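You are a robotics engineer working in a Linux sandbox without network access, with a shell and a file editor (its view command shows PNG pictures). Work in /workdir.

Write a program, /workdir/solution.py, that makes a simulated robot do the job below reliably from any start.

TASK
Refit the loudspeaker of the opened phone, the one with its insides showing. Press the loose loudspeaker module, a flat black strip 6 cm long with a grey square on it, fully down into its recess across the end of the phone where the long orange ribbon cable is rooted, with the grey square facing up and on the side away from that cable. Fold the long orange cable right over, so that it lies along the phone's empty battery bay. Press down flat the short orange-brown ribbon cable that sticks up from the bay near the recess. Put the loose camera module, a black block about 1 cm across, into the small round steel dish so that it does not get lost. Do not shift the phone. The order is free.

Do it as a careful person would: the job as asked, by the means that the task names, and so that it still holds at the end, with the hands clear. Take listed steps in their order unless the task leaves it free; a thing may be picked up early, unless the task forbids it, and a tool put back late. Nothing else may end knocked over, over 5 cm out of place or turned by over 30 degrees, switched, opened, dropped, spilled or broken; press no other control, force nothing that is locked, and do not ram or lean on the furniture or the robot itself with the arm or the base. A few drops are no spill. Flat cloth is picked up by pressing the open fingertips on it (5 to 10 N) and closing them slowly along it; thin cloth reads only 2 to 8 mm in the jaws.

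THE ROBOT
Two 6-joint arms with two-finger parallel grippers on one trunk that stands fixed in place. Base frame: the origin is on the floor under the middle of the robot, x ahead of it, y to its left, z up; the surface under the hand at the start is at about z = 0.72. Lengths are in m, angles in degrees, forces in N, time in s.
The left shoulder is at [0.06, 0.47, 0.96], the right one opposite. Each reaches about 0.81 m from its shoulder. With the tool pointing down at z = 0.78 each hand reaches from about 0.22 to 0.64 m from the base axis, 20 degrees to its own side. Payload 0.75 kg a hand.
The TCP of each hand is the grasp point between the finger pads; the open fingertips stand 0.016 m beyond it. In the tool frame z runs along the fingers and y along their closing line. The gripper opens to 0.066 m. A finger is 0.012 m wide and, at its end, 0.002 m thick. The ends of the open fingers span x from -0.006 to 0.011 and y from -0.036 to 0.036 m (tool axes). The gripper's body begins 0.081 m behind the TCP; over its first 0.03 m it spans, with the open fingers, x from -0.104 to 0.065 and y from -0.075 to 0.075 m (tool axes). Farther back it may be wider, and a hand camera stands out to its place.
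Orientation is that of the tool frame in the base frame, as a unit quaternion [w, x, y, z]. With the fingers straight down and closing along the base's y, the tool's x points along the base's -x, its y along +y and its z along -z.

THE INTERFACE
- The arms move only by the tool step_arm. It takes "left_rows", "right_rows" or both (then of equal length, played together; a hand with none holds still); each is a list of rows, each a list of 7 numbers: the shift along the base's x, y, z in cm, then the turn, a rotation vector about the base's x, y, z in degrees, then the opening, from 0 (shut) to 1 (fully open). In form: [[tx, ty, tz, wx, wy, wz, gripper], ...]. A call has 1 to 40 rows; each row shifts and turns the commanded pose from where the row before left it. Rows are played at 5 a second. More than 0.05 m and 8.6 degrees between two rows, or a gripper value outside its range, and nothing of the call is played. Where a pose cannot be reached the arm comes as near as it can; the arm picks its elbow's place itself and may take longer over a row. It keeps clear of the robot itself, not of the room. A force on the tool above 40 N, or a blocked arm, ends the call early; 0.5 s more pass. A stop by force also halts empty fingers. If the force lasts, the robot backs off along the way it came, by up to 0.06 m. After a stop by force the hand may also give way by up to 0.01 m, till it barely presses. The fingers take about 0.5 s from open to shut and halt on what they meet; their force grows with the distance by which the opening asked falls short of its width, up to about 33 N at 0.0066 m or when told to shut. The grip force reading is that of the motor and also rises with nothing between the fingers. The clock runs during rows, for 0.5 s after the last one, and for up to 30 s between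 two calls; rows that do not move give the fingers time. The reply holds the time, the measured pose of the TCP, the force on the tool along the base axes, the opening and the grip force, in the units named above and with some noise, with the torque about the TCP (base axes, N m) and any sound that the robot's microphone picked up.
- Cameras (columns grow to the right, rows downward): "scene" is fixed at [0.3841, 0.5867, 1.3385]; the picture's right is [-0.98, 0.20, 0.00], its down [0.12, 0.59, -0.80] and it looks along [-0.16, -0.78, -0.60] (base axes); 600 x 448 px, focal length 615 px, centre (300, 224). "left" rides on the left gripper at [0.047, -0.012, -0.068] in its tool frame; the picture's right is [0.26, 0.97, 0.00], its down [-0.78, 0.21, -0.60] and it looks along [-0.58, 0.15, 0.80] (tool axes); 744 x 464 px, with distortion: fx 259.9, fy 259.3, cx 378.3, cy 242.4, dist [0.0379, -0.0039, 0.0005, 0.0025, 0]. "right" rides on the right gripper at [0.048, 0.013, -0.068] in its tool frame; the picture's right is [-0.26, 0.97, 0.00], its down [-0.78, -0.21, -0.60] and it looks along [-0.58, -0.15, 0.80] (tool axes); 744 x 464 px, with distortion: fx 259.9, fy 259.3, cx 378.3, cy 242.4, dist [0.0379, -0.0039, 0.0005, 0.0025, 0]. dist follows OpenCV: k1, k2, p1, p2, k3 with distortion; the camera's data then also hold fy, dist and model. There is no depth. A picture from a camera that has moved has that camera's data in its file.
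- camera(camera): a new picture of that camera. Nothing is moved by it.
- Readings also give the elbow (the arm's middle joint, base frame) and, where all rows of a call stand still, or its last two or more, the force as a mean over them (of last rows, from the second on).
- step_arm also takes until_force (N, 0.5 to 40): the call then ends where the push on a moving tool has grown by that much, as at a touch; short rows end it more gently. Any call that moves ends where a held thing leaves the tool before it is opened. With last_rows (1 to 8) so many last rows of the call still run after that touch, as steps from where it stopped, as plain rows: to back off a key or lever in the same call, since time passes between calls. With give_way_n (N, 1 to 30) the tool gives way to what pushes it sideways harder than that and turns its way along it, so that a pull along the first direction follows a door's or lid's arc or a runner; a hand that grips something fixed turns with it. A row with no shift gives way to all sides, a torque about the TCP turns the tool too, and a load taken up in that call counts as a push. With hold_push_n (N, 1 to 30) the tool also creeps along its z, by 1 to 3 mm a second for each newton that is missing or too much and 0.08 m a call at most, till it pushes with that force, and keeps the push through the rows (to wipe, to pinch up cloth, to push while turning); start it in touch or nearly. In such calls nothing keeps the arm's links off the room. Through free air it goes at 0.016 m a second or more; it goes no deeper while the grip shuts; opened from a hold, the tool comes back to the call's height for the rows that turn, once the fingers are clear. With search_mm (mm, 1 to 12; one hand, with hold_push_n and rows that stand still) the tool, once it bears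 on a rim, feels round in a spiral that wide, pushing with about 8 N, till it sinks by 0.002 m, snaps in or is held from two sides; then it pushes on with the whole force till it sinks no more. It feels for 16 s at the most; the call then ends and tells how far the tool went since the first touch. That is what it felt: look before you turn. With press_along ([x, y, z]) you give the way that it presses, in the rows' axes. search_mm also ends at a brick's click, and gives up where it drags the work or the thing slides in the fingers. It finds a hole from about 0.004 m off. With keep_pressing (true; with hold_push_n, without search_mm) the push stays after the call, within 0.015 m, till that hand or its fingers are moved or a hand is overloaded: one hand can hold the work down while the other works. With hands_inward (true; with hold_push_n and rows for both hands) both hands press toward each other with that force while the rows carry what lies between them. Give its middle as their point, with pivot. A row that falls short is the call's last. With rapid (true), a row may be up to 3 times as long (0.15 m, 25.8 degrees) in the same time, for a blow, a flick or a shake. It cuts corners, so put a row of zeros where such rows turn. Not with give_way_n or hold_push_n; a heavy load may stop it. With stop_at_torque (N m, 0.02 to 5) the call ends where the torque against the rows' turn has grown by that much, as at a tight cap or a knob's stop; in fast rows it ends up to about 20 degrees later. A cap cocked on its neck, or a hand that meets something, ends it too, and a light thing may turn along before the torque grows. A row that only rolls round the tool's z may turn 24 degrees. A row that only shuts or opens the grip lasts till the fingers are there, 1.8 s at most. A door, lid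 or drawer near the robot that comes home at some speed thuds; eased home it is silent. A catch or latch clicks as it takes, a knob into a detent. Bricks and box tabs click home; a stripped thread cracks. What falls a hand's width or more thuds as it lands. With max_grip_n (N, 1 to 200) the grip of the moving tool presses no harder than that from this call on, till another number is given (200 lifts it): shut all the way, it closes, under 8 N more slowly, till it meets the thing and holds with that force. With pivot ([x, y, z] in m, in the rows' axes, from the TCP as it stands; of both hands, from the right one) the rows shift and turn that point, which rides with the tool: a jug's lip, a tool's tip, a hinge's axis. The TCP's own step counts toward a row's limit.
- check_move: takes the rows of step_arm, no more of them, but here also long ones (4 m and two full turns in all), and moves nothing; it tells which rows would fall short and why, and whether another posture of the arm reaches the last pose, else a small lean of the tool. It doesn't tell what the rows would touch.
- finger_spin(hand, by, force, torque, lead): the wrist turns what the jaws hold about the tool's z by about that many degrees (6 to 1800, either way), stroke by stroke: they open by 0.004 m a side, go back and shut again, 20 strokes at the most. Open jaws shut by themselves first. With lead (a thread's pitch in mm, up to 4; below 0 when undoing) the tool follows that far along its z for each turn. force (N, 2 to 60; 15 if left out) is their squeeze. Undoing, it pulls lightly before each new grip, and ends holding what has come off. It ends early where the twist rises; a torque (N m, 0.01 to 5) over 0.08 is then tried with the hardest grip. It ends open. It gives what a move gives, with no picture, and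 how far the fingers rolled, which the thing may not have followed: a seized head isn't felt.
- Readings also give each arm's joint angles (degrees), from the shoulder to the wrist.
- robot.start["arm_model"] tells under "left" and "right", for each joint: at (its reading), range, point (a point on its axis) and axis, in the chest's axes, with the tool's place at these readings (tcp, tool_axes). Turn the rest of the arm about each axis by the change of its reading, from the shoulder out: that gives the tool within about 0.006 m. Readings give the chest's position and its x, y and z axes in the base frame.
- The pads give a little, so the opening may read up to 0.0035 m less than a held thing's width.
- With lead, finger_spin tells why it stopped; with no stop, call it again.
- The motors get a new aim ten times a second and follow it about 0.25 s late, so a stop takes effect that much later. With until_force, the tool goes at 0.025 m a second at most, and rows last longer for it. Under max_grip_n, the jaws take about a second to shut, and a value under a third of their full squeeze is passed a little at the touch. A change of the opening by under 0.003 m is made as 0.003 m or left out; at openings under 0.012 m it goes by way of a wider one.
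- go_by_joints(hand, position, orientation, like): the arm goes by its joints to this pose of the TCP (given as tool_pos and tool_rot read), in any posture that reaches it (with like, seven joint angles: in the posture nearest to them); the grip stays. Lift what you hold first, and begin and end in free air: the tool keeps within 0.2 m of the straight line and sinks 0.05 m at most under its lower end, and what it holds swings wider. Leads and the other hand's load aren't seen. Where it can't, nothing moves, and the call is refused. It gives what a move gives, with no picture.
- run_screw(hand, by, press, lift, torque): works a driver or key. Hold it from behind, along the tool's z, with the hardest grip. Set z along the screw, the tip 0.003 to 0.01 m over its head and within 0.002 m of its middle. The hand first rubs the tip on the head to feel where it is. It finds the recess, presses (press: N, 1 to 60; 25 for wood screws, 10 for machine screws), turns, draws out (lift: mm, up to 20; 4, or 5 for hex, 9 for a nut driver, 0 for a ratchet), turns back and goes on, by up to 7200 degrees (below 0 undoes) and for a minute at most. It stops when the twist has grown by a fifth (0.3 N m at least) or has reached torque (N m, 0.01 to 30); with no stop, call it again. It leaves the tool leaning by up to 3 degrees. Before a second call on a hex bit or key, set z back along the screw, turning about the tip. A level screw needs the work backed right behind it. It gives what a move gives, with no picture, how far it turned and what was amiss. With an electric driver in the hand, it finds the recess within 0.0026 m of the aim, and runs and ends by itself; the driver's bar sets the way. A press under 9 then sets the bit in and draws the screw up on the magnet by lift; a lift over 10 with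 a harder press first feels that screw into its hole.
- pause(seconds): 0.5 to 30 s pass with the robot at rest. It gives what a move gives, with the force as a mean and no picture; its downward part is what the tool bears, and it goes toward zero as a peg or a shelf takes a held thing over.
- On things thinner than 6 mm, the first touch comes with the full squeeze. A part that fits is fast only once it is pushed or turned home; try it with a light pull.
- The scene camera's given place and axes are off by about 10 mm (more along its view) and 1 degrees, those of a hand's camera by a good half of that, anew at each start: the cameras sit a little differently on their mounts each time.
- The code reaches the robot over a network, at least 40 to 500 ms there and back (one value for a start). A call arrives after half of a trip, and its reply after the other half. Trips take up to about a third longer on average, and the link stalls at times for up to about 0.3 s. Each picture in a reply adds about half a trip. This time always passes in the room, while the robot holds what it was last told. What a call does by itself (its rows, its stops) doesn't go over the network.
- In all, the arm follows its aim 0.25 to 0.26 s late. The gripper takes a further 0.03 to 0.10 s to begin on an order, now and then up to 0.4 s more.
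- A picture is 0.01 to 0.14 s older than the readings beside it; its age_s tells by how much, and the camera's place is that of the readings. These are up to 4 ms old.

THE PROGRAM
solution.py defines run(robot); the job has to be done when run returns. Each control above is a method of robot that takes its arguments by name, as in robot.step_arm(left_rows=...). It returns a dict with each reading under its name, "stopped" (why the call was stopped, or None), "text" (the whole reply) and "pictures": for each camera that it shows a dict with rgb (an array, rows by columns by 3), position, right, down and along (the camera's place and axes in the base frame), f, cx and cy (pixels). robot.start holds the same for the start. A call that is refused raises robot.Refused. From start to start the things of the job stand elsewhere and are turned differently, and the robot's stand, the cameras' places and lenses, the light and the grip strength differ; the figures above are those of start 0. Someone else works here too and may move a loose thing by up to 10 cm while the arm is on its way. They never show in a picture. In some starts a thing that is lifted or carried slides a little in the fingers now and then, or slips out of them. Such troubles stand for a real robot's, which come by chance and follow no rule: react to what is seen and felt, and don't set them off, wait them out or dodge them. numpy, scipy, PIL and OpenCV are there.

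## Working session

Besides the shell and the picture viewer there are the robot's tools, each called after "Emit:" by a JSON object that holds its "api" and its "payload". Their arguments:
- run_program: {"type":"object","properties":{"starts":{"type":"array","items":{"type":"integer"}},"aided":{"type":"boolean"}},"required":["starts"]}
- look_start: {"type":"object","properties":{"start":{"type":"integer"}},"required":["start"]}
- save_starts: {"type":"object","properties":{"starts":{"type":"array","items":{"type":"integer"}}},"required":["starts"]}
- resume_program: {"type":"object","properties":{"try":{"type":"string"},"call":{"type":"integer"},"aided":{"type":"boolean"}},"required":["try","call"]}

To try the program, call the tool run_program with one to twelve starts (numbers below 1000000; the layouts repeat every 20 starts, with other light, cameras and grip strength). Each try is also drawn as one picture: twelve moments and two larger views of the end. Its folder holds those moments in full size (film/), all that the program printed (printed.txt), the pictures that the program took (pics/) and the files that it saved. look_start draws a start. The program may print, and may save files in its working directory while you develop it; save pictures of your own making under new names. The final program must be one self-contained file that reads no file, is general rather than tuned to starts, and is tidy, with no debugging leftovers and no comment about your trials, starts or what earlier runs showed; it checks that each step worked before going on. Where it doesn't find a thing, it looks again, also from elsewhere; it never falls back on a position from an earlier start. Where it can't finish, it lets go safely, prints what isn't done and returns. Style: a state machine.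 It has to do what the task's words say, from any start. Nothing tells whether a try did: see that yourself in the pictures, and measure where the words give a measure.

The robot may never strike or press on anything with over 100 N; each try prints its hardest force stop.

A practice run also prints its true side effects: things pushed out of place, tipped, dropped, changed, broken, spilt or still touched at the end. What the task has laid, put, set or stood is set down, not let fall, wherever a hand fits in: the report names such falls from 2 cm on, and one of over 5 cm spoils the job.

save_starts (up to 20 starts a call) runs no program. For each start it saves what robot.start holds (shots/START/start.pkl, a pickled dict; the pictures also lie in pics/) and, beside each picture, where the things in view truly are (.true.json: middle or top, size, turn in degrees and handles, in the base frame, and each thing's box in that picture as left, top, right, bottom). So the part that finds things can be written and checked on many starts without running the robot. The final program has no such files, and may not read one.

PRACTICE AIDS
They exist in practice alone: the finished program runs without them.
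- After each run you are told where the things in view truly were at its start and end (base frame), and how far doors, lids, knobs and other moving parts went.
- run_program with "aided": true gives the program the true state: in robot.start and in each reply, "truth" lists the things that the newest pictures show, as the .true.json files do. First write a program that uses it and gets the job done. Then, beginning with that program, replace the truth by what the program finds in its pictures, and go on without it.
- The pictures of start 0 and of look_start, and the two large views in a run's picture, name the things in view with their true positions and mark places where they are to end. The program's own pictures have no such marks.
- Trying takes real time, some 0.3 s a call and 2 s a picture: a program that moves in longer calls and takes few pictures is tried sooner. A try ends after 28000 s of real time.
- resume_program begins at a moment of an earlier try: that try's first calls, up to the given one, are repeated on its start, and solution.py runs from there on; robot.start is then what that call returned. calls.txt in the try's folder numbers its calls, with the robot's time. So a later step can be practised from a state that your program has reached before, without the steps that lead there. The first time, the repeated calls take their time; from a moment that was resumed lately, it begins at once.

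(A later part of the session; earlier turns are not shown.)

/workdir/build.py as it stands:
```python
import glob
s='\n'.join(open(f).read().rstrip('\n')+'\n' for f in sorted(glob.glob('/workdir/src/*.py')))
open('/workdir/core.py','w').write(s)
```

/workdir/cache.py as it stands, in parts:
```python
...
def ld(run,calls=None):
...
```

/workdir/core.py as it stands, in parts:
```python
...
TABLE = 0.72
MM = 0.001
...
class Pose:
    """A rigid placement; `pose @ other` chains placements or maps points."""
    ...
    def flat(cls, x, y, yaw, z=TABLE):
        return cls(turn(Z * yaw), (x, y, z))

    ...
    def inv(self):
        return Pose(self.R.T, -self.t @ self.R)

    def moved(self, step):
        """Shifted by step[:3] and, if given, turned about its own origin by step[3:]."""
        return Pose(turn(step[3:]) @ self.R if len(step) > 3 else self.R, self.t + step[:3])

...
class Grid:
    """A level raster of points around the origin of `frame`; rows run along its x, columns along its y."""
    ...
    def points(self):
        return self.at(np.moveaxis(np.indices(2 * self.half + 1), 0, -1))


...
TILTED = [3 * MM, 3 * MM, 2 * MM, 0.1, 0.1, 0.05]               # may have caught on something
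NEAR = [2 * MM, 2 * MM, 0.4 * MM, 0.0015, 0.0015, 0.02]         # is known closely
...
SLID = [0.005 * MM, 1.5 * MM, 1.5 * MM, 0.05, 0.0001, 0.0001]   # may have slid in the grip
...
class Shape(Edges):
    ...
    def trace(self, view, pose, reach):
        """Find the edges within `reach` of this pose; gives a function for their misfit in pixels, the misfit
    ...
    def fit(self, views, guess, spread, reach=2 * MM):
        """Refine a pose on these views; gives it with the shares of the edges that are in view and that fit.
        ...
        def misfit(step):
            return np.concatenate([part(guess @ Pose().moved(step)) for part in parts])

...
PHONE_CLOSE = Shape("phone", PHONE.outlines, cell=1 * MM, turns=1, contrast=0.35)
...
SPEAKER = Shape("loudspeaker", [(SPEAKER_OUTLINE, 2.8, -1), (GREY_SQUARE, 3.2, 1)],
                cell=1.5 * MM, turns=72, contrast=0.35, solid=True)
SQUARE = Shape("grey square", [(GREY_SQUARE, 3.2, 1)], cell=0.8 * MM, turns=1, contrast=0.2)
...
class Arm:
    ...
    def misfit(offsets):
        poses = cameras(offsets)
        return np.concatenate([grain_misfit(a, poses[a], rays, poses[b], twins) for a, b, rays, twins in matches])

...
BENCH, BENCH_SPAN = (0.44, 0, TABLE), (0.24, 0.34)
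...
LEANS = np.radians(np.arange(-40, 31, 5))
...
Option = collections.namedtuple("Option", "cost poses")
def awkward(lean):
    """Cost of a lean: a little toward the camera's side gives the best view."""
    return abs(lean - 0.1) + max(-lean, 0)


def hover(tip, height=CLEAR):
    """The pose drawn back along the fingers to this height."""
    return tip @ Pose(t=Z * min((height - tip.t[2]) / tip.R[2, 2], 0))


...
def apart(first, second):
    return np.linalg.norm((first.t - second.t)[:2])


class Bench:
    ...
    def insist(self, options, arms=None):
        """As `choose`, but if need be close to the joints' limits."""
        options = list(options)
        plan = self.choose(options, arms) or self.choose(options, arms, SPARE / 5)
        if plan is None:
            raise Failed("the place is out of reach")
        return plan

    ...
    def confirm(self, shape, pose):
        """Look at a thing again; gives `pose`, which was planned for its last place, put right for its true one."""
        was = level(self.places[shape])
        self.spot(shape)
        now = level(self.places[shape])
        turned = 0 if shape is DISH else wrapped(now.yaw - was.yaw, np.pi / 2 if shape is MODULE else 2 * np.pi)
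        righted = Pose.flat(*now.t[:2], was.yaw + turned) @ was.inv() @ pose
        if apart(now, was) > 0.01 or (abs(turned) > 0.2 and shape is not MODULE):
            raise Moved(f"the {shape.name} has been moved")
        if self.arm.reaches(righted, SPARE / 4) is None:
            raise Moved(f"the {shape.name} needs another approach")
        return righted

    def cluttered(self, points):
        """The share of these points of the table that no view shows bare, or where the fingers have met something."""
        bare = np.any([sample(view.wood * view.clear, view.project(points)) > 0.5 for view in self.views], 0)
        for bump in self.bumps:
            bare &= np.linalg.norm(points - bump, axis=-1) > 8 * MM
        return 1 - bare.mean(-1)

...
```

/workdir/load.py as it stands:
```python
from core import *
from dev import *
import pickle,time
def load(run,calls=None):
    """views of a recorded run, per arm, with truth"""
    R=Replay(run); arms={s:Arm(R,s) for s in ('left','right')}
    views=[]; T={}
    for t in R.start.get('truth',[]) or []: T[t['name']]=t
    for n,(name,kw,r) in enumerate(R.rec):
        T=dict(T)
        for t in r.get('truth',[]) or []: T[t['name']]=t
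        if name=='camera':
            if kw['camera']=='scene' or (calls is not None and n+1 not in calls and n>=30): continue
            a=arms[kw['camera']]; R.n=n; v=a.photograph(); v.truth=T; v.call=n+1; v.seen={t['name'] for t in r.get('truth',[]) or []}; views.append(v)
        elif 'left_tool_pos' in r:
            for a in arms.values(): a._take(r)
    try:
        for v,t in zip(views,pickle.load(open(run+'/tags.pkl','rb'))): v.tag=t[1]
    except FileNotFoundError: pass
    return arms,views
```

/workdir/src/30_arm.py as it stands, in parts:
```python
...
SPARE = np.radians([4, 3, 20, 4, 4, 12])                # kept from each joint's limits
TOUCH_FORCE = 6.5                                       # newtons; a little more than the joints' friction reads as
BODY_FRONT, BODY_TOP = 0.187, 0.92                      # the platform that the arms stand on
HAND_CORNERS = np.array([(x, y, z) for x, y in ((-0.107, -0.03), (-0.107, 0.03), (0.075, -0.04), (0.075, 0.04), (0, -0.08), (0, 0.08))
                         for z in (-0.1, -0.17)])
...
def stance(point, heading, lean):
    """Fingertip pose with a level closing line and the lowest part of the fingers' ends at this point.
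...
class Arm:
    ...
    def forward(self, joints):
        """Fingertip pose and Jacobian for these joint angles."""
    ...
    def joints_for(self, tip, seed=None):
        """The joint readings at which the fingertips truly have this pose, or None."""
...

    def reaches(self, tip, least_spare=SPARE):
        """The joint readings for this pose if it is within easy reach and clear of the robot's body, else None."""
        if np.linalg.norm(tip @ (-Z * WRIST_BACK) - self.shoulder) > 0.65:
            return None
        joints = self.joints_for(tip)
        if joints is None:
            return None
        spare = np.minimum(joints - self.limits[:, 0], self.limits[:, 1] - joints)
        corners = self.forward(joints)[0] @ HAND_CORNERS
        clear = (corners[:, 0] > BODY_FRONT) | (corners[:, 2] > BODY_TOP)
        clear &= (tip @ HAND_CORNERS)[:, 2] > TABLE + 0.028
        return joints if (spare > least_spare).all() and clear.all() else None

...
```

```bash
cd /workdir && cat src/25_things.py; cat devrun.py; cat sol_dev.py; cat cache.py; cat rp.py; head -50 runs/042_start65/log.txt
```

```text
# ---------------------------------------------------------------- things

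# How far a fit may shift and turn a thing that...
LYING = [4 * MM, 4 * MM, 0.2 * MM, 0.001, 0.001, 0.15]          # lies on the table
TILTED = [3 * MM, 3 * MM, 2 * MM, 0.1, 0.1, 0.05]               # may have caught on something
NEAR = [2 * MM, 2 * MM, 0.4 * MM, 0.0015, 0.0015, 0.02]         # is known closely
HELD = [1.5 * MM, 1.5 * MM, 1.5 * MM, 0.04, 0.04, 0.04]         # has just been gripped
SLID = [0.005 * MM, 1.5 * MM, 1.5 * MM, 0.05, 0.0001, 0.0001]   # may have slid in the grip


def box(x0, x1, y0, y1):
    return [(x0, y0), (x1, y0), (x1, y1), (x0, y1)]


class Shape(Edges):
    """A thing's look: anticlockwise outlines in mm, each with its height and +1 if it is bright inside, -1 if dark.

    The thing's frame has its origin on the surface that it lies on.
    """

    def __init__(self, name, outlines, cell, turns, contrast, tan=0.0, solid=False, slack=0.4 * MM, least=1.1,
                 lying=LYING):
        self.name, self.cell, self.turns, self.contrast, self.tan = name, cell, turns, contrast, tan
        self.outlines, self.slack, self.least, self.lying, lines = outlines, slack, least, lying, []
        for corners, height, inside in outlines:
            corners = np.array([(x, y, height) for x, y in corners]) * MM
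            lines += [(a, b, inside * np.cross(Z, b - a)) for a, b in zip(corners, np.roll(corners, -1, 0))]
        super().__init__(lines, cell)
        self.tops, self.middle, self.height = self.points.copy(), self.points.mean(0), np.median(self.points[:, 2])
        self.walls = np.zeros(len(self.points), bool)
        self.walls[:len(Edges(lines[:len(outlines[0][0])], cell).points)] = solid

    def image(self, view):
        """Brightness, mixed with how much the colour is that of the table."""
        return self.tan * view.tan + (1 - self.tan) * np.minimum(view.grey / view.table_level, 1.1)

    def slopes(self, view, grid):
        """Rise of the image along the grid's axes, capped at the thing's contrast, and where the view tells it."""
        image = blurred(self.image(view), max(0.5 * grid.cell / view.cell, 0.3))
        image, clear = view.from_above(grid, image, view.clear)
        slope = np.nan_to_num(np.stack(np.gradient(blurred(image, 0.8)))) * 4 / self.contrast
        weight = cv2.erode((np.nan_to_num(clear) > 0.99).astype(np.float32), disc(5)) * view.detail(grid.points())
        return slope / np.maximum(np.hypot(*slope), 1) * weight, weight

    def search(self, views, centre, span, count=4):
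        """The likeliest level poses at the centre's height and within `span` of it, each with its score."""
        grid = Grid(Pose(t=centre + Z * self.height), span[0], span[1], self.cell)
        slope, weight = map(sum, zip(*(self.slopes(view, grid) for view in views)))
        slope = (slope / (weight + 0.05 * min(weight.max(), 4) + 1e-9)).astype(np.float32)
        half = int(np.hypot(*self.tops[:, :2].T).max() / self.cell) + 2
        best, best_yaw = np.zeros_like(weight), np.zeros_like(weight)
        for yaw in np.arange(self.turns) * 2 * np.pi / self.turns:
            R = turn(Z * yaw)
            cells = tuple(np.round(self.tops @ R.T / self.cell).astype(int).T[:2] + half)
            score = 0
            for part, rise in zip(slope, (self.brighter @ R.T).T):
                kernel = np.zeros((2 * half + 1,) * 2, np.float32)
                np.add.at(kernel, cells, rise / len(rise))
                score = score + cv2.filter2D(part, -1, kernel, borderType=cv2.BORDER_CONSTANT)
            best_yaw[score > best] = yaw
            best = np.maximum(best, score)
        poses = []
        while len(poses) < count and best.max() > 0.2:
            cell = np.unravel_index(best.argmax(), best.shape)
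            poses.append((Pose.flat(*grid.at(cell)[:2], best_yaw[cell], centre[2]), best.max()))
            cv2.circle(best, (int(cell[1]), int(cell[0])), max(half // 3, 5), 0, -1)
        return poses

    def trace(self, view, pose, reach):
        """Find the edges within `reach` of this pose; gives a function for their misfit in pixels, the misfit
        that still counts as a fit for each of them, and the share of all edges that is in view."""
        camera = pose.inv() @ view.pose
        self.points = self.tops.copy()
        self.points[self.walls & (((camera.t - self.tops) * self.brighter).sum(1) > 0), 2] = 0
        scale = view.focal[0] / np.linalg.norm(camera.t)
        misfit, found, visible = self.find(view, self.image(view), camera, round(np.clip(reach * scale, 2, 9)),
                                           0.2 * self.contrast, view.clear)
        return lambda pose: misfit(pose.inv() @ view.pose), np.full(found.sum(), max(0.9, self.slack * scale)), visible.mean()

    def fit(self, views, guess, spread, reach=2 * MM):
        """Refine a pose on these views; gives it with the shares of the edges that are in view and that fit.

        `spread` tells how far it may shift along and turn about the thing's own axes.
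        """
        def misfit(step):
            return np.concatenate([part(guess @ Pose().moved(step)) for part in parts])

        step = np.zeros(6)
        for share in (1, 0.5, 0):
            parts, slack, visible = zip(*(self.trace(view, guess @ Pose().moved(step), share * reach) for view in views))
            slack = np.concatenate(slack)
            if len(slack) < 8:
                return guess, np.mean(visible), 0.0
            step = solve(misfit, step, 3 * np.array(spread), 0.4)
        return guess @ Pose().moved(step), np.mean(visible), (np.abs(misfit(step)) < slack).sum() / (sum(visible) * len(self.tops))

    def locate(self, views, centre, span):
        """The thing's pose as these views show it, or None."""
        best, best_merit = None, self.least
        for guess, score in self.search(views, np.array(centre), span):
            near = sorted(views, key=lambda view: -view.detail(guess.t))
            fits = [fit for fit in (self.fit([view], guess, self.lying) for view in near) if fit[1] > 0.55][:3]
            if fits and score + np.median([fit[2] for fit in fits]) > best_merit:
                best, best_merit = max(fits, key=lambda fit: fit[2])[0], score + np.median([fit[2] for fit in fits])
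        return best

    def find_again(self, view, was):
        """The thing's pose if it still lies about where it was, else None."""
        pose, visible, agreeing = self.fit([view], was, self.lying)
        return pose if visible > 0.3 and agreeing > 0.75 else None


class Module(Shape):
    """A square block with a flat tail. Its outline depends much on the view, so a close look goes by its silhouette."""

    PARTS = [np.array([(x, y, z) for x, y in box(-4, 4, -4, 4) for z in (0, 3.5)]) * MM,
             np.array([(-4, 3, 0.3), (-7.6, 4.4, 0.3), (-7.5, 0.3, 0.3), (-4, -3.2, 0.3)]) * MM]

    def find_again(self, view, was):
        grid = Grid(Pose(t=was.t), 0.018, 0.018, 0.3 * MM)
        image, clear = view.from_above(grid, self.image(view), view.clear)
        image = np.where(clear > 0.99, np.clip(image, 0.2, 0.85), 0.7).astype(np.float32)
        near = np.linalg.norm(grid.points() - was.t, axis=-1) < 0.01
        best, best_contrast = None, 0.27
        for yaw in np.radians(np.arange(0, 360, 4)):
            inside = np.zeros_like(image)
            for corners in self.PARTS:
                cells = grid.cell_of(view.ground(view.pose.inv() @ Pose.flat(*was.t[:2], yaw) @ corners))
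                cv2.fillConvexPoly(inside, cv2.convexHull(np.round(cells[:, ::-1] * 16).astype(np.int32)), 1, shift=4)
            around = cv2.dilate(inside, disc(11)) - inside
            contrast = cv2.filter2D(image, -1, around / around.sum() - inside / inside.sum()) * near
            if contrast.max() > best_contrast:
                cell = np.unravel_index(contrast.argmax(), contrast.shape)
                best, best_contrast = Pose.flat(*grid.at(cell)[:2], yaw), contrast.max()
        return best


# The phone's frame is that of the seated loudspeaker: x runs from its grey square to the long cable, y along the phone.
PHONE = Shape("phone", [
    (box(-7.5, -1.5, 14.9, 20.9), 1.5, -1),     # printed code and dark strips in the battery bay
    (box(9.7, 16.2, 22.8, 81.4), 1.5, -1),
    (box(-20.8, -14.8, 83.7, 94.8), 1.5, -1),
    (box(20.2, 25.6, 22.6, 34.6), 1.5, -1),
    (box(20.5, 25.6, 68.7, 86.3), 1.5, -1),
    (box(-12.9, -6.2, 102.1, 120.9), 5.1, 1),   # shields on the main board
    (box(-3.3, 9.9, 107.2, 121.3), 5.1, 1),
    (box(-2.5, 5.1, 99.3, 105.6), 4.8, 1),
    (box(11.9, 24.5, 101.2, 122.9), 4.9, 1),
    (box(-29.6, -13.5, 115.6, 121.8), 5.1, 1),
], cell=2 * MM, turns=120, contrast=0.35)
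PHONE_CLOSE = Shape("phone", PHONE.outlines, cell=1 * MM, turns=1, contrast=0.35)
SCREW_POSTS = np.array([(-27, -8.3, 2), (-0.8, 6.8, 2), (14.2, 6.9, 2), (18.3, -5.5, 2)]) * MM    # brass, in the recess
SPEAKER_OUTLINE = [(-29.8, -7.5), (-26.5, -10.5), (19.8, -10.5), (21.3, -8.1), (27.8, -8), (29.5, -5.6), (29.8, 3.9),
                   (21.3, 10.5), (-29.8, 10.5)]
GREY_SQUARE = [(-24, -8.6), (-7.9, -8.6), (-5.4, -6), (-5.4, 6.5), (-24, 6.5)]
SPEAKER_BODY = np.array([(x, y, 3) for x in range(0, 25, 3) for y in (-6, -3, 0, 3)]) * MM
SPEAKER = Shape("loudspeaker", [(SPEAKER_OUTLINE, 2.8, -1), (GREY_SQUARE, 3.2, 1)],
                cell=1.5 * MM, turns=72, contrast=0.35, solid=True)
SQUARE = Shape("grey square", [(GREY_SQUARE, 3.2, 1)], cell=0.8 * MM, turns=1, contrast=0.2)
MODULE_OUTLINE = [(3.9, -3.9), (3.9, 3.9), (-3.8, 3.9), (-3.8, 2.5), (-7.5, 4.3), (-7.3, 0.3), (-3.9, -2.7), (-3.9, -3.9)]
MODULE = Module("camera module", [(MODULE_OUTLINE, 3.3, -1)],
                cell=1 * MM, turns=24, contrast=0.9, tan=0.5, solid=True, least=0.95)
DISH = Shape("dish", [([(35 * np.cos(a), 35 * np.sin(a)) for a in np.arange(36) * np.pi / 18], 16.0, -1)],
             cell=2 * MM, turns=1, contrast=0.6, tan=1.0, slack=1.2 * MM, lying=LYING[:5] + [0.001])
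DISH_FLOOR, DISH_FLOOR_RADIUS = 1.5 * MM, 21 * MM


def has_black_body(views, speaker):
    """Whether the views show black where a loudspeaker with this pose has its body."""
    dark = []
    for view in views:
        pixels = view.project(speaker @ np.vstack([SQUARE.middle, SPEAKER_BODY]))
        light, clear = sample(view.light, pixels), sample(view.clear, pixels) > 0.99
        dark += list(light[1:][clear[1:] & clear[0]] < 0.7 * light[0])
    return len(dark) > 10 and np.mean(dark) > 0.85


def dark_spot_in_dish(view, dish):
    """The area of the largest small dark spot on the dish's floor."""
    grid = Grid(dish.moved(Z * (DISH_FLOOR + 2 * MM)), 0.035, 0.035, 0.5 * MM)
    grey, clear = np.nan_to_num(view.from_above(grid, blurred(view.grey, 0.8), view.clear))
    floor = np.linalg.norm((grid.points() - dish.t)[..., :2], axis=-1) < DISH_FLOOR_RADIUS
    dark = (grey < 0.7 * cv2.morphologyEx(grey, cv2.MORPH_CLOSE, disc(29))) & floor & (clear > 0.99)
    stats = cv2.connectedComponentsWithStats(cv2.morphologyEx(dark.astype(np.uint8), cv2.MORPH_OPEN, disc(7)))[2]
    return stats[1:, cv2.CC_STAT_AREA].max(initial=0) * grid.cell ** 2


class Cable:
    """A ribbon hinged on the phone. Its angle counts from lying flat along the bay."""

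    def __init__(self, name, root, hinge_yaw, skew, length, width):
        self.name, self.skew, self.length, self.width = name, skew, length, width
        self.hinge = Pose(turn(Z * hinge_yaw), np.array(root) * MM)

    def point(self, distance, angle):
        """A point of the ribbon's middle line, in the phone's frame."""
        return self.hinge @ np.multiply.outer(distance, (self.skew, np.cos(angle), np.sin(angle)))

    def angle(self, views, phone):
        """The angle at which the ribbon's outer part best covers the orange in these views, and how well it does.

        A view counts only where it shows the ribbon's face.
        """
        angles, distances = np.radians(np.arange(-4, 160)), np.linspace(0.45, 0.9, 12) * self.length
        line = np.array([self.point(distances, angle) for angle in angles])
        across = np.array([-0.8, -0.3, 0, 0.3, 0.8])[:, None, None, None] * self.width * self.hinge.R[:, 0]
        score, weight = 0, 0.3
        for view in views:
            pixels = view.project(phone @ (line + across))
            sideways = unit(np.gradient(pixels[2], axis=1))[..., ::-1] * (1, -1)
            face = np.clip(np.abs(((pixels[3] - pixels[1]) * sideways).sum(-1)) / 3 - 0.3, 0, 1)
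            face *= (sample(view.clear, pixels) > 0.99).all(0)
            orange = np.clip(np.nan_to_num(sample(view.red, pixels)) / 0.25, 0, 1)
            score += (face * (orange[1:4].mean(0) - orange[[0, 4]].mean(0) / 2)).mean(1)
            weight += face.mean(1)
        return angles[(score / weight).argmax()], (score / weight).max()


LONG_CABLE = Cable("long cable", (28.8, 12, 7), np.radians(9.5), 0.15, 88 * MM, 8 * MM)
SHORT_CABLE = Cable("short cable", (-22, 13, 3), 0, 0, 36 * MM, 10 * MM)
"""dev only: runs core with logging; optional replay of a recorded prefix"""
import sys,time,pickle,traceback,functools
import numpy as np, core
from core import *
from dev import Rec
r1=lambda a:np.round(np.asarray(a)*1000,1)
def wrap(cls,name,after):
    f=getattr(cls,name)
    @functools.wraps(f)
    def g(s,*a,**k):
        r=f(s,*a,**k); after(s,r,*a,**k); return r
    setattr(cls,name,g)
def instrument(R):
    P=lambda *a: print(f'[{len(R.log)}]',*a)
    for n in [n for n,f in vars(Job).items() if callable(f) and n.startswith(('check_','pick_','lay_l','lay_s','raise_','drop_module','insert_','press_','recover','survey','finish','inspect_','push','regrip','search_'))]:
        def mk(n,f):
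            @functools.wraps(f)
            def g(s,*a):
                P('==',n,'t=%.0f'%(s.arm or s.arms[0]).reply['time_s']); return f(s,*a)
            return g
        setattr(Job,n,mk(n,getattr(Job,n)))
    wrap(Bench,'spot',lambda s,r,sh:P('  spot',sh.name,r1(s.places[sh].t),np.degrees(s.places[sh].yaw).round(1)))
    wrap(Bench,'track_phone',lambda s,r,v:P('  phone',r1(s.places[PHONE].t),np.degrees(s.places[PHONE].yaw).round(1)))
    wrap(Bench,'choose',lambda s,r,*a,**k:P('  plan',r and (r[0].side,[(round(np.degrees(p.yaw)),round(np.degrees(np.arcsin(p.R[2,0])))) for p in r[1][:2]])))
    wrap(Bench,'pick',lambda s,r,sh,arm,g:P('  picked',r1(arm.opening)))
    wrap(Arm,'touch_down',lambda s,r,t,*a:P('  touch',r1(s.tip.t-t.t),s.force))
    wrap(Arm,'press',lambda s,r,f:P('  press',r1(s.tip.t),s.force))
    f=core.dark_spot_in_dish
    def ds(v,d): r=f(v,d); P('  dark spot',round(r*1e6)); return r
    core.dark_spot_in_dish=ds
    wrap(Cable,'angle',lambda s,r,*a:P('  angle',s.name,np.degrees(r[0]).round(),round(r[1],2)))
    def fit(s,r,v,guess,spread,*a):
        if spread is HELD or spread is SLID or (s is SPEAKER and spread is TILTED and not a) or (s is SQUARE and (len(v)>1 or r[2]>0.85)):
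            d=guess.inv()@r[0]; P('  fit',s.name,r1(d.t),np.degrees(turn_vector(d.R)).round(1),round(r[1],2),round(r[2],2))
    wrap(Shape,'fit',fit)
    wrap(Shape,'locate',lambda s,r,v,*a:P('  locate',s.name,len(v),r and (r1(r.t),np.degrees(r.yaw).round())))
    wrap(Job,'recess_is_empty',lambda s,r:P('  empty',r))
    wrap(Job,'inspect_speaker',lambda s,r:P('  LIE',r1(s.lie.t),np.degrees(turn_vector(s.lie.R)).round(1)))
    wrap(Bench,'cluttered',lambda s,r,p:np.ndim(r) or P('  clutter',round(r,2)))
    wrap(Bench,'release',lambda s,r:P('  released'))
class Prefix:
    """replays the first n calls of a recorded run, then goes live"""
    def __init__(s,robot,run,n):
        d=pickle.load(open(f'/workdir/runs/{run}/rec.pkl','rb')); s._r=robot; s.start=d['start']; s.rec=d['log'][:n]; s.n=0; s.Refused=robot.Refused
    def __getattr__(s,name):
        def call(**kw):
            if s.n<len(s.rec):
                assert s.rec[s.n][0]==name,f'replay diverges at {s.n+1}'
                s.n+=1; return s.rec[s.n-1][2]
            return getattr(s._r,name)(**kw)
        return call
def main(robot,prefix=None,body=None):
    R=Rec(Prefix(robot,*prefix) if prefix else robot); instrument(R)
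    out=sys.stdout; sys.stdout=open('log.txt','w',buffering=1)
    try: (body or core.run)(R)
    except BaseException: traceback.print_exc(file=sys.stdout); raise
    finally:
        R.save(); sys.stdout.close(); sys.stdout=out
def resumed(R,run):
    """a Job at the moment of a resumed try, calibrated from the cache (call cache.ld(run) once before)"""
    now=R.start; R.start=pickle.load(open(f'/workdir/runs/{run}/rec.pkl','rb'))['start']
    J=Job(R); cal=pickle.load(open(f'/workdir/cache/{run}.pkl','rb'))
    for a in J.arms:
        Rm,t,o=cal[a.side]; a.mount=Pose(Rm,t); a.offsets=o; a._take(now); a.command=a.joints.copy(); a.grip=a.opening
    J.arm=min(J.arms,key=lambda a:abs(a.tip.t[1])); arm=J.arm
    J.use(None)
    for a in J.arms: a.park()
    J.done={J.survey}
    return J
import sys; sys.path.insert(0,'/workdir')
import devrun
def run(robot):
    devrun.main(robot)
from load import *
import os,glob,sys
def ld(run,calls=None):
    run=run.rstrip('/'); f='/workdir/cache/'+os.path.basename(run)+'.pkl'
    arms,views=load(run,calls)
    if not os.path.exists(f):
        out={}
        t=time.time(); r=calibrate(list(arms.values()),[v for a in arms.values() for v in [v for v in views if v.arm is a][:6]])
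        for s,a in arms.items():
            out[s]=(a.mount.R,a.mount.t,a.offsets); print(run,s,np.degrees(a.offsets[:8]).round(2),(a.offsets[8:]*1000).round(1))
        print(r,round(time.time()-t,1))
        pickle.dump(out,open(f,'wb'))
    for s,(R,t,o) in pickle.load(open(f,'rb')).items(): arms[s].mount=Pose(R,t); arms[s].offsets=o
    for v in views: v.pose=v.arm.modelled(v.joints)@v.arm.mount
    return arms,views
RUNS=['runs/007_start1']+sorted(glob.glob('runs/009_start*'))
if __name__=='__main__':
    os.makedirs('cache',exist_ok=True)
    for r in RUNS[int(sys.argv[1])::2]: ld(r)
"""replay a run with its own solution + current core, logging each step_arm: goal/command/reached"""
import sys,pickle,importlib.util,io,contextlib
import core,dev
from core import *
def replay(run,hook=None):
    spec=importlib.util.spec_from_file_location('sol',f'runs/{run}/solution.py'); m=importlib.util.module_from_spec(spec); spec.loader.exec_module(m)
    R=dev.Replay('runs/'+run)
    if hook: hook(R)
    try:
        with contextlib.redirect_stdout(io.StringIO()): m.body(R)
    except (dev.End,Failed) as e: print('end',e)
    return R
if __name__=='__main__':
    L=[]
    def hook(R):
        f=Arm.follow
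        def follow(s,tips,pace=0.02,free=True):
            q0,tr=s.joints.copy(),s.trail.copy(); g=s.joints_for(tips[-1]); c0=s.command.copy()
            f(s,tips,pace,free)
            L.append(dict(n=R.n,side=s.side,q0=q0,goal=g,q=s.joints.copy(),cmd=s.command.copy(),c0=c0,trail=tr,err=s.tip.step_to(tips[-1]),free=free))
        Arm.follow=follow
    replay(sys.argv[1],hook)
    pickle.dump(L,open('v/L.pkl','wb'))
    for l in L:
        if l['n']>=int(sys.argv[2]):
            d=np.degrees
            print(l['n'],'move',d(l['goal']-l['q0']).round(2),'miss',d(l['q']-l['goal']).round(2),'mm',(l['err'][:3]*1000).round(1))
            print('      sag',d(l['trail'][:,0]).round(2),'fr',d(l['trail'][:,1]).round(2))
[0] == survey t=0
   [call 1 truth] spk=(0.437, 0.05, 0.722, -90.0, 0) seat=(0.292, -0.028, 0.722, -92.0, None) root=60.0 short=52.0 mod=(0.498, 0.033, 0.722, -122.0, 0) dish=(0.518, -0.062, 0.728, 79.0, 0) plug=-11.0 mid=-7.1
[29]   locate phone 12 (array([289.9, -28.9, 719.3]), np.float64(-2.0))
[29]   locate loudspeaker 12 (array([434.2,  48.4, 720. ]), np.float64(0.0))
[29]   locate camera module 12 (array([494.1,  30.3, 720. ]), np.float64(-121.0))
[29]   locate dish 12 (array([513.8, -63.8, 721.4]), np.float64(0.0))
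[29] == check_long_cable t=53
[29]   plan ('right', [(178, 5)])
[31]   spot phone [290.6 -28.7 719.1] -1.6
[31]   plan ('right', [(-2, 5)])
[33]   angle long cable 122.0 0.73
[33] == raise_long_cable t=87
[33]   plan ('right', [(-2, 0), (-2, 0)])
[35]   spot phone [289.9 -28.6 719.1] -1.6
raise_long_cable: the phone needs another approach
[35] == check_long_cable t=89
[35]   plan ('right', [(178, 5)])
[37]   spot phone [290.9 -28.8 719.1] -1.6
[37]   plan ('right', [(-2, 5)])
[39]   angle long cable 121.0 0.72
[39] == raise_long_cable t=102
[39]   plan ('right', [(-2, 0), (-2, 0)])
[41]   spot phone [290.2 -28.9 719.2] -1.6
raise_long_cable: the phone needs another approach
[41] == check_long_cable t=104
[41]   plan ('right', [(178, 5)])
[43]   spot phone [290.8 -28.6 719.1] -1.6
[43]   plan ('right', [(-2, 5)])
[45]   angle long cable 120.0 0.74
[45] == raise_long_cable t=117
[45]   plan ('right', [(-2, 0), (-2, 0)])
[47]   spot phone [290.  -28.5 719.2] -1.6
raise_long_cable: the phone needs another approach
[47] == check_long_cable t=119
[47]   plan ('right', [(178, 5)])
[49]   spot phone [290.7 -29.  719.1] -1.6
[49]   plan ('right', [(-2, 5)])
[51]   angle long cable 123.0 0.68
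[51] == raise_long_cable t=132
[51]   plan ('right', [(-2, 0), (-2, 0)])
[53]   spot phone [289.9 -28.4 719.2] -1.6
raise_long_cable: the phone needs another approach
[53] == check_long_cable t=134
[53]   plan ('right', [(178, 5)])
[55]   spot phone [290.5 -28.8 719.1] -1.6
[55]   plan ('right', [(-2, 5)])
[57]   angle long cable 122.0 0.72
[57] == raise_long_cable t=147
[57]   plan ('right', [(-2, 0), (-2, 0)])
[59]   spot phone [290.1 -28.6 719.2] -1.6
```

```bash
cd /workdir && cat > t60.py <<'E'
from cache import *
arms,views=ld('runs/042_start65',40)
a=arms['right']
phone=Pose.flat(.2906,-.0287,np.radians(-1.6))
ph2=Pose.flat(.2899,-.0286,np.radians(-1.6))
for ph in (phone,ph2):
  for lean in (0,5,-5):
    p=stance(ph@OVER_PHONE,ph.yaw,np.radians(lean))
    j=a.joints_for(p)
    spare=np.minimum(j-a.limits[:,0],a.limits[:,1]-j)
    c=a.forward(j)[0]@HAND_CORNERS
    print(lean,np.degrees(spare).round(1),c[:,0].min().round(4),a.reaches(p) is not None,a.reaches(p,SPARE/4) is not None)
E
python3 t60.py
```

```text
Traceback (most recent call last):
  File "/workdir/t60.py", line 2, in <module>
    arms,views=ld('runs/042_start65',40)
               ~~^^^^^^^^^^^^^^^^^^^^^^^
  File "/workdir/cache.py", line 5, in ld
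    arms,views=load(run,calls)
               ~~~~^^^^^^^^^^^
  File "/workdir/load.py", line 13, in load
    if kw['camera']=='scene' or (calls is not None and n+1 not in calls and n>=30): continue
                                                       ^^^^^^^^^^^^^^^^
TypeError: argument of type 'int' is not iterable
```

```bash
cd /workdir && sed -i "s/ld('runs\/042_start65',40)/ld('runs\/042_start65',[35])/" t60.py && python3 t60.py
```

```text
runs/042_start65 left [-0.81 -0.34  0.03  2.27  1.74 -1.05 -0.35  0.54] [ 4.  -0.4 -0.3 -0.3 -0.2 -1.1]
runs/042_start65 right [ 0.2   0.59  0.04 -0.67 -0.57 -1.13  0.1  -0.45] [-4.   0.4  0.8 -0.  -0.6 -0.1]
None 16.7
0 [110.4  17.2  60.1 174.   60.6  62.4] 0.1874 True True
5 [108.6  18.6  63.  170.7  63.9  66.5] 0.1751 False False
-5 [112.   15.6  56.7 169.2  56.7  58.9] 0.1956 True True
0 [110.3  17.3  60.2 174.   60.7  62.4] 0.1867 False False
5 [108.6  18.7  63.1 170.7  64.   66.6] 0.1744 False False
-5 [112.   15.6  56.8 169.1  56.8  58.9] 0.1949 True True
```

```bash
cd /workdir && cp -r src src_old_ctx6 && python3 - <<'E'
import re
def sub(f,a,b):
    s=open(f).read(); assert s.count(a)==1,(f,a,s.count(a)); open(f,'w').write(s.replace(a,b))
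sub('src/30_arm.py','''BODY_FRONT, BODY_TOP = 0.187, 0.92                      # the platform that the arms stand on
''','''BODY_FRONT, BODY_TOP = 0.181, 0.914                     # the platform that the arms stand on
ROOM = 6 * MM                                           # kept between the hand and that platform or low things
''')
sub('src/30_arm.py','''    def reaches(self, tip, least_spare=SPARE):''','''    def reaches(self, tip, least_spare=SPARE, room=ROOM):''')
sub('src/30_arm.py','''        clear = (corners[:, 0] > BODY_FRONT) | (corners[:, 2] > BODY_TOP)
        clear &= (tip @ HAND_CORNERS)[:, 2] > TABLE + 0.028
''','''        clear = (corners[:, 0] > BODY_FRONT + room) | (corners[:, 2] > BODY_TOP + room)
        clear &= (tip @ HAND_CORNERS)[:, 2] > TABLE + 0.022 + room
''')
sub('src/40_bench.py','''self.arm.reaches(righted, SPARE / 4) is None''','''self.arm.reaches(righted, SPARE / 10, 0) is None''')
E
python3 build.py; python3 -c "
from cache import *
arms,views=ld('runs/042_start65',[35])
print(np.degrees(arms['right'].limits).round())
"; awk '{ if (length($0)>120) print FILENAME": "FNR": "length($0) }' core.py | wc -l; cat sm.py
```

```text
[[-175.  175.]
 [-104.   70.]
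 [   2.  178.]
 [-175.  175.]
 [-105.  126.]
 [-175.  175.]]
21
"""summary of dev runs: sm.py RUNPREFIX"""
import sys,glob,re,pickle
for d in sorted(glob.glob('runs/'+sys.argv[1]+'*'),key=lambda s:int(s.split('start')[1])):
    L=open(d+'/log.txt').read().split('\n'); T={}; first={}
    out=[]
    for l in L:
        if ' truth]' in l:
            for k,v in re.findall(r'(\w+)=(\([^)]*\)|[-\d.]+)',l): T[k]=v; first.setdefault(k,v)
        m=re.match(r'\[(\d+)\] == (\w+)',l)
        if m and not m[2].startswith('check') and m[2] not in('survey','finish'): out.append(m[2].replace('_speaker','S').replace('_module','M').replace('_cable',''))
        elif 'angle' in l: out.append(l.split()[2][0]+':'+'/'.join(l.split()[-2:]).replace('.0/','/'))
        elif 'dark spot' in l: out.append('dish:'+l.split()[-1])
        elif 'LIE' in l: out.append(re.sub(r'\s+',' ',l.split('LIE')[1]))
        elif l=='All done.': out.append('DONE')
        elif l and l[0] not in '[ ' : out.append('\n    !'+l[:150]+'\n   ')
        elif l.startswith('   [call') and ' truth]' not in l and 'stops so far' not in l and 'stopped in row' not in l: out.append('\n    ?'+l[3:170]+'\n   ')
    print(d[5:],' '.join(out).rstrip()); print('    calls',len(pickle.load(open(d+'/rec.pkl','rb'))['log']))
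```

```bash
cd /workdir && awk '{ if (length($0)>120) print FILENAME":"FNR": "length($0) }' src/*.py | tr '\n' ' '; python3 - <<'E'
import ast,collections,re
s=open('core.py').read(); t=ast.parse(s)
names=collections.Counter(re.findall(r'[A-Za-z_]\w*',s))
for n in ast.walk(t):
    if isinstance(n,(ast.FunctionDef,ast.ClassDef)) and names[n.name]<2: print('unused def',n.name)
    if isinstance(n,ast.Name) and isinstance(n.ctx,ast.Store) and names[n.id]<2: print('unused',n.id)
    if isinstance(n,ast.Attribute) and isinstance(n.ctx,ast.Store) and names[n.attr]<2: print('unused attr',n.attr)
for f in ast.walk(t):
    if isinstance(f,ast.FunctionDef):
        st={n.id for n in ast.walk(f) if isinstance(n,ast.Name) and isinstance(n.ctx,ast.Store)}|{a.arg for a in f.args.args}
        ldd={n.id for n in ast.walk(f) if isinstance(n,ast.Name) and isinstance(n.ctx,ast.Load)}
        u=st-ldd-{'_','self'}
        if u: print(f.name,u)
E
```

```text
src/25_things.py:79: 126 src/25_things.py:91: 121 src/25_things.py:96: 131 src/25_things.py:161: 122 src/30_arm.py:15: 134 src/30_arm.py:40: 128 src/30_arm.py:234: 125 src/30_arm.py:241: 125 src/40_bench.py:59: 130 src/40_bench.py:154: 122 src/40_bench.py:159: 128 src/40_bench.py:162: 129 src/40_bench.py:218: 123 src/40_bench.py:222: 126 src/40_bench.py:231: 121 src/40_bench.py:237: 127 src/40_bench.py:254: 122 src/50_job.py:8: 123 src/50_job.py:64: 121 src/50_job.py:245: 121 src/50_job.py:272: 127 unused def __matmul__
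```

```bash
cd /workdir && cat > ed.py <<'E'
def sub(f,a,b):
    f='/workdir/src/'+{'g':'10_geometry','v':'20_views','t':'25_things','a':'30_arm','b':'40_bench','j':'50_job'}[f]+'.py'
    s=open(f).read(); assert s.count(a)==1,(f,a,s.count(a)); open(f,'w').write(s.replace(a,b))
E
python3 - <<'E'
from ed import sub
sub('t','''        return lambda pose: misfit(pose.inv() @ view.pose), np.full(found.sum(), max(0.9, self.slack * scale)), visible.mean()
''','''        slack = np.full(found.sum(), max(0.9, self.slack * scale))
        return lambda pose: misfit(pose.inv() @ view.pose), slack, visible.mean()
''')
sub('t','''            parts, slack, visible = zip(*(self.trace(view, guess @ Pose().moved(step), share * reach) for view in views))
''','''            pose = guess @ Pose().moved(step)
            parts, slack, visible = zip(*(self.trace(view, pose, share * reach) for view in views))
''')
sub('t','''        return guess @ Pose().moved(step), np.mean(visible), (np.abs(misfit(step)) < slack).sum() / (sum(visible) * len(self.tops))
''','''        agreeing = (np.abs(misfit(step)) < slack).sum() / (sum(visible) * len(self.tops))
        return guess @ Pose().moved(step), np.mean(visible), agreeing
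''')
sub('t','''MODULE_OUTLINE = [(3.9, -3.9), (3.9, 3.9), (-3.8, 3.9), (-3.8, 2.5), (-7.5, 4.3), (-7.3, 0.3), (-3.9, -2.7), (-3.9, -3.9)]
''','''MODULE_OUTLINE = [(3.9, -3.9), (3.9, 3.9), (-3.8, 3.9), (-3.8, 2.5), (-7.5, 4.3), (-7.3, 0.3), (-3.9, -2.7),
                  (-3.9, -3.9)]
''')
sub('a','''HAND_CORNERS = np.array([(x, y, z) for x, y in ((-0.107, -0.03), (-0.107, 0.03), (0.075, -0.04), (0.075, 0.04), (0, -0.08), (0, 0.08))
                         for z in (-0.1, -0.17)])
''','''HAND_CORNERS = np.array([(x, side * y, z) for x, y in ((-0.107, 0.03), (0, 0.08), (0.075, 0.04))
                         for side in (-1, 1) for z in (-0.1, -0.17)])
''')
sub('a','''        self.rest, self.ready = stance((0.36, 0.32 * self.sign, 1.0), np.pi, 0), stance((0.38, 0.1 * self.sign, 0.93), np.pi, 0)
''','''        self.rest = stance((0.36, 0.32 * self.sign, 1.0), np.pi, 0)
        self.ready = stance((0.38, 0.1 * self.sign, 0.93), np.pi, 0)
''')
sub('a','''"""Take out most of a small error: sideways with the wrist, whose joints stick least, in height with the shoulder."""''',
 '''"""Take out most of a small error: sideways with the wrist, which sticks least, in height with the shoulder."""''')
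sub('a','''"""Lower the fingertips until they touch, or to at most `beyond` under this pose; gives how much higher they stop."""''',
 '''"""Lower the fingertips till they touch, at most `beyond` under this pose; gives how far over it they stop."""''')
sub('b','''        reaches = functools.cache(lambda arm, pose: None if arm.reaches(hover(pose), spare) is None else arm.reaches(pose, spare))
        for''','''        @functools.cache
        def reaches(arm, pose):
            return None if arm.reaches(hover(pose), spare) is None else arm.reaches(pose, spare)

        for''')
sub('b','''"""Ways to grip a thing that lies on the table, as (cost, fingertip pose); odd quarters close along its length."""''',
 '''"""Ways to grip a thing on the table, as (cost, fingertip pose); odd quarters close along its length."""''')
sub('b','''            footprints = frame @ [(x * MM, side * (gap + y * MM), 0) for x in (-6, 0, 6) for y in (0, 3, 6) for side in (-1, 1)]
            clutter = self.cluttered(footprints)
            if clutter <= most_clutter:
                ways += [(4 * clutter + 0.5 * (quarter % 2) + awkward(lean), stance(frame.t, frame.yaw, lean)) for lean in LEANS]
''','''            clutter = self.cluttered(frame @ [(x * MM, side * (gap + y * MM), 0)
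                                              for x in (-6, 0, 6) for y in (0, 3, 6) for side in (-1, 1)])
            if clutter <= most_clutter:
                cost = 4 * clutter + 0.5 * (quarter % 2)
                ways += [(cost + awkward(lean), stance(frame.t, frame.yaw, lean)) for lean in LEANS]
''')
sub('b','''        room = np.array([(x, y, 0) for x in np.linspace(-1, 1, 11) for y in np.linspace(-1, 1, 11) if np.hypot(x, y) <= 1])
        spots = Grid(Pose(t=BENCH), 0.12, 0.22, 0.02).points().reshape(-1, 3)
        moves = [(20 * clutter, Pose.flat(*spot[:2], goal.yaw if shape is SPEAKER else place.yaw))
                 for spot, clutter in zip(spots, self.cluttered(spots[:, None] + radius * room)) if clutter < 0.05]
        arm, (grasp, drop) = self.insist(Option(cost + crowding + 10 * apart(move, goal), [grasp, move @ place.inv() @ grasp])
                                         for cost, grasp in grips for crowding, move in moves)
''','''        around = radius / 5 * np.array([(x, y, 0) for x in range(-5, 6) for y in range(-5, 6) if np.hypot(x, y) <= 5])
        spots = Grid(Pose(t=BENCH), 0.12, 0.22, 0.02).points().reshape(-1, 3)
        moves = [(20 * clutter, Pose.flat(*spot[:2], goal.yaw if shape is SPEAKER else place.yaw))
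                 for spot, clutter in zip(spots, self.cluttered(spots[:, None] + around)) if clutter < 0.05]
        arm, (grasp, drop) = self.insist(
            Option(cost + crowding + 10 * apart(move, goal), [grasp, move @ place.inv() @ grasp])
            for cost, grasp in grips for crowding, move in moves)
''')
sub('b','''"""Look at the phone from above; gives the poses that take the same hand's fingertips through these points of it.''',
 '''"""Look at the phone from above; gives poses that take the same hand's fingertips through these points of it.''')
sub('b','''        arm, poses = self.insist(Option(awkward(lean), [stance(mark, phone.yaw + quarter * np.pi / 2, lean) for mark in marks])
                                 for quarter in quarters for lean in LEANS)
''','''        arm, poses = self.insist(
            Option(awkward(lean), [stance(mark, phone.yaw + quarter * np.pi / 2, lean) for mark in marks])
            for quarter in quarters for lean in LEANS)
''')
sub('b','''        pose, _, agreeing = max((PHONE_CLOSE.fit([view], was @ Pose(t=Y * shift * MM), NEAR) for shift in (0, -2.5, 2.5)),
                                key=lambda fit: fit[2])
''','''        fits = [PHONE_CLOSE.fit([view], was @ Pose(t=Y * shift * MM), NEAR) for shift in (0, -2.5, 2.5)]
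        pose, _, agreeing = max(fits, key=lambda fit: fit.agreeing)
''')
sub('j','''RELEASE = 9 * MM            # the loudspeaker is let go this far over that floor, with the fingers clear of the phone's rim''',
 '''RELEASE = 9 * MM            # the loudspeaker is let go this far over that floor, the fingers clear of the phone's rim''')
sub('j','''            if part in (self.survey, self.check_long_cable):    # nothing else is safe while that cable stands in the way''',
 '''            if part in (self.survey, self.check_long_cable):    # nothing is safe while that cable stands in the way''')
sub('j','''        pose, _, agreeing = max((SQUARE.fit([view], guess, TILTED, 4 * MM) for guess in guesses), key=lambda fit: fit[2])
''','''        fits = [SQUARE.fit([view], guess, TILTED, 4 * MM) for guess in guesses]
        pose, _, agreeing = max(fits, key=lambda fit: fit.agreeing)
''')
sub('j','''        grips = [(awkward(lean), stance(Z * 0.8 * MM, heading, lean)) for heading in (np.pi / 2, -np.pi / 2) for lean in LEANS]
''','''        grips = [(awkward(lean), stance(Z * 0.8 * MM, side * np.pi / 2, lean)) for side in (1, -1) for lean in LEANS]
''')
# named results of a fit
sub('t','''

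def box(''','''
# A pose, with the share of the thing's edges that is in view and the share of those that the picture bears out.
Fit = collections.namedtuple("Fit", "pose visible agreeing")


def box(''')
sub('t','''"""Refine a pose on these views; gives it with the shares of the edges that are in view and that fit.

        `spread` tells how far it may shift along and turn about the thing's own axes.
        """''','''"""Refine a pose on these views; `spread` tells how far it may shift along and turn about its own axes."""''')
sub('t','return guess, np.mean(visible), 0.0','return Fit(guess, np.mean(visible), 0.0)')
sub('t','return guess @ Pose().moved(step), np.mean(visible), agreeing','return Fit(guess @ Pose().moved(step), np.mean(visible), agreeing)')
sub('t','''            fits = [fit for fit in (self.fit([view], guess, self.lying) for view in near) if fit[1] > 0.55][:3]
            if fits and score + np.median([fit[2] for fit in fits]) > best_merit:
                best, best_merit = max(fits, key=lambda fit: fit[2])[0], score + np.median([fit[2] for fit in fits])
''','''            fits = [fit for fit in (self.fit([view], guess, self.lying) for view in near) if fit.visible > 0.55][:3]
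            merit = score + np.median([fit.agreeing for fit in fits]) if fits else 0
            if merit > best_merit:
                best, best_merit = max(fits, key=lambda fit: fit.agreeing).pose, merit
''')
sub('j','SQUARE.fit(views, guess, TILTED, 5 * MM)[0]','SQUARE.fit(views, guess, TILTED, 5 * MM).pose')
sub('j','key=lambda fit: -fit[2]','key=lambda fit: -fit.agreeing')
sub('j','SQUARE.fit([view], pose, SLID)[0]','SQUARE.fit([view], pose, SLID).pose')
E
python3 build.py; awk '{ if (length($0)>120) print FILENAME":"FNR": "length($0) }' src/*.py; grep -n "fit\[" core.py; cp core.py solution.py; python3 -c "import solution"
```

```text
(no output)
```

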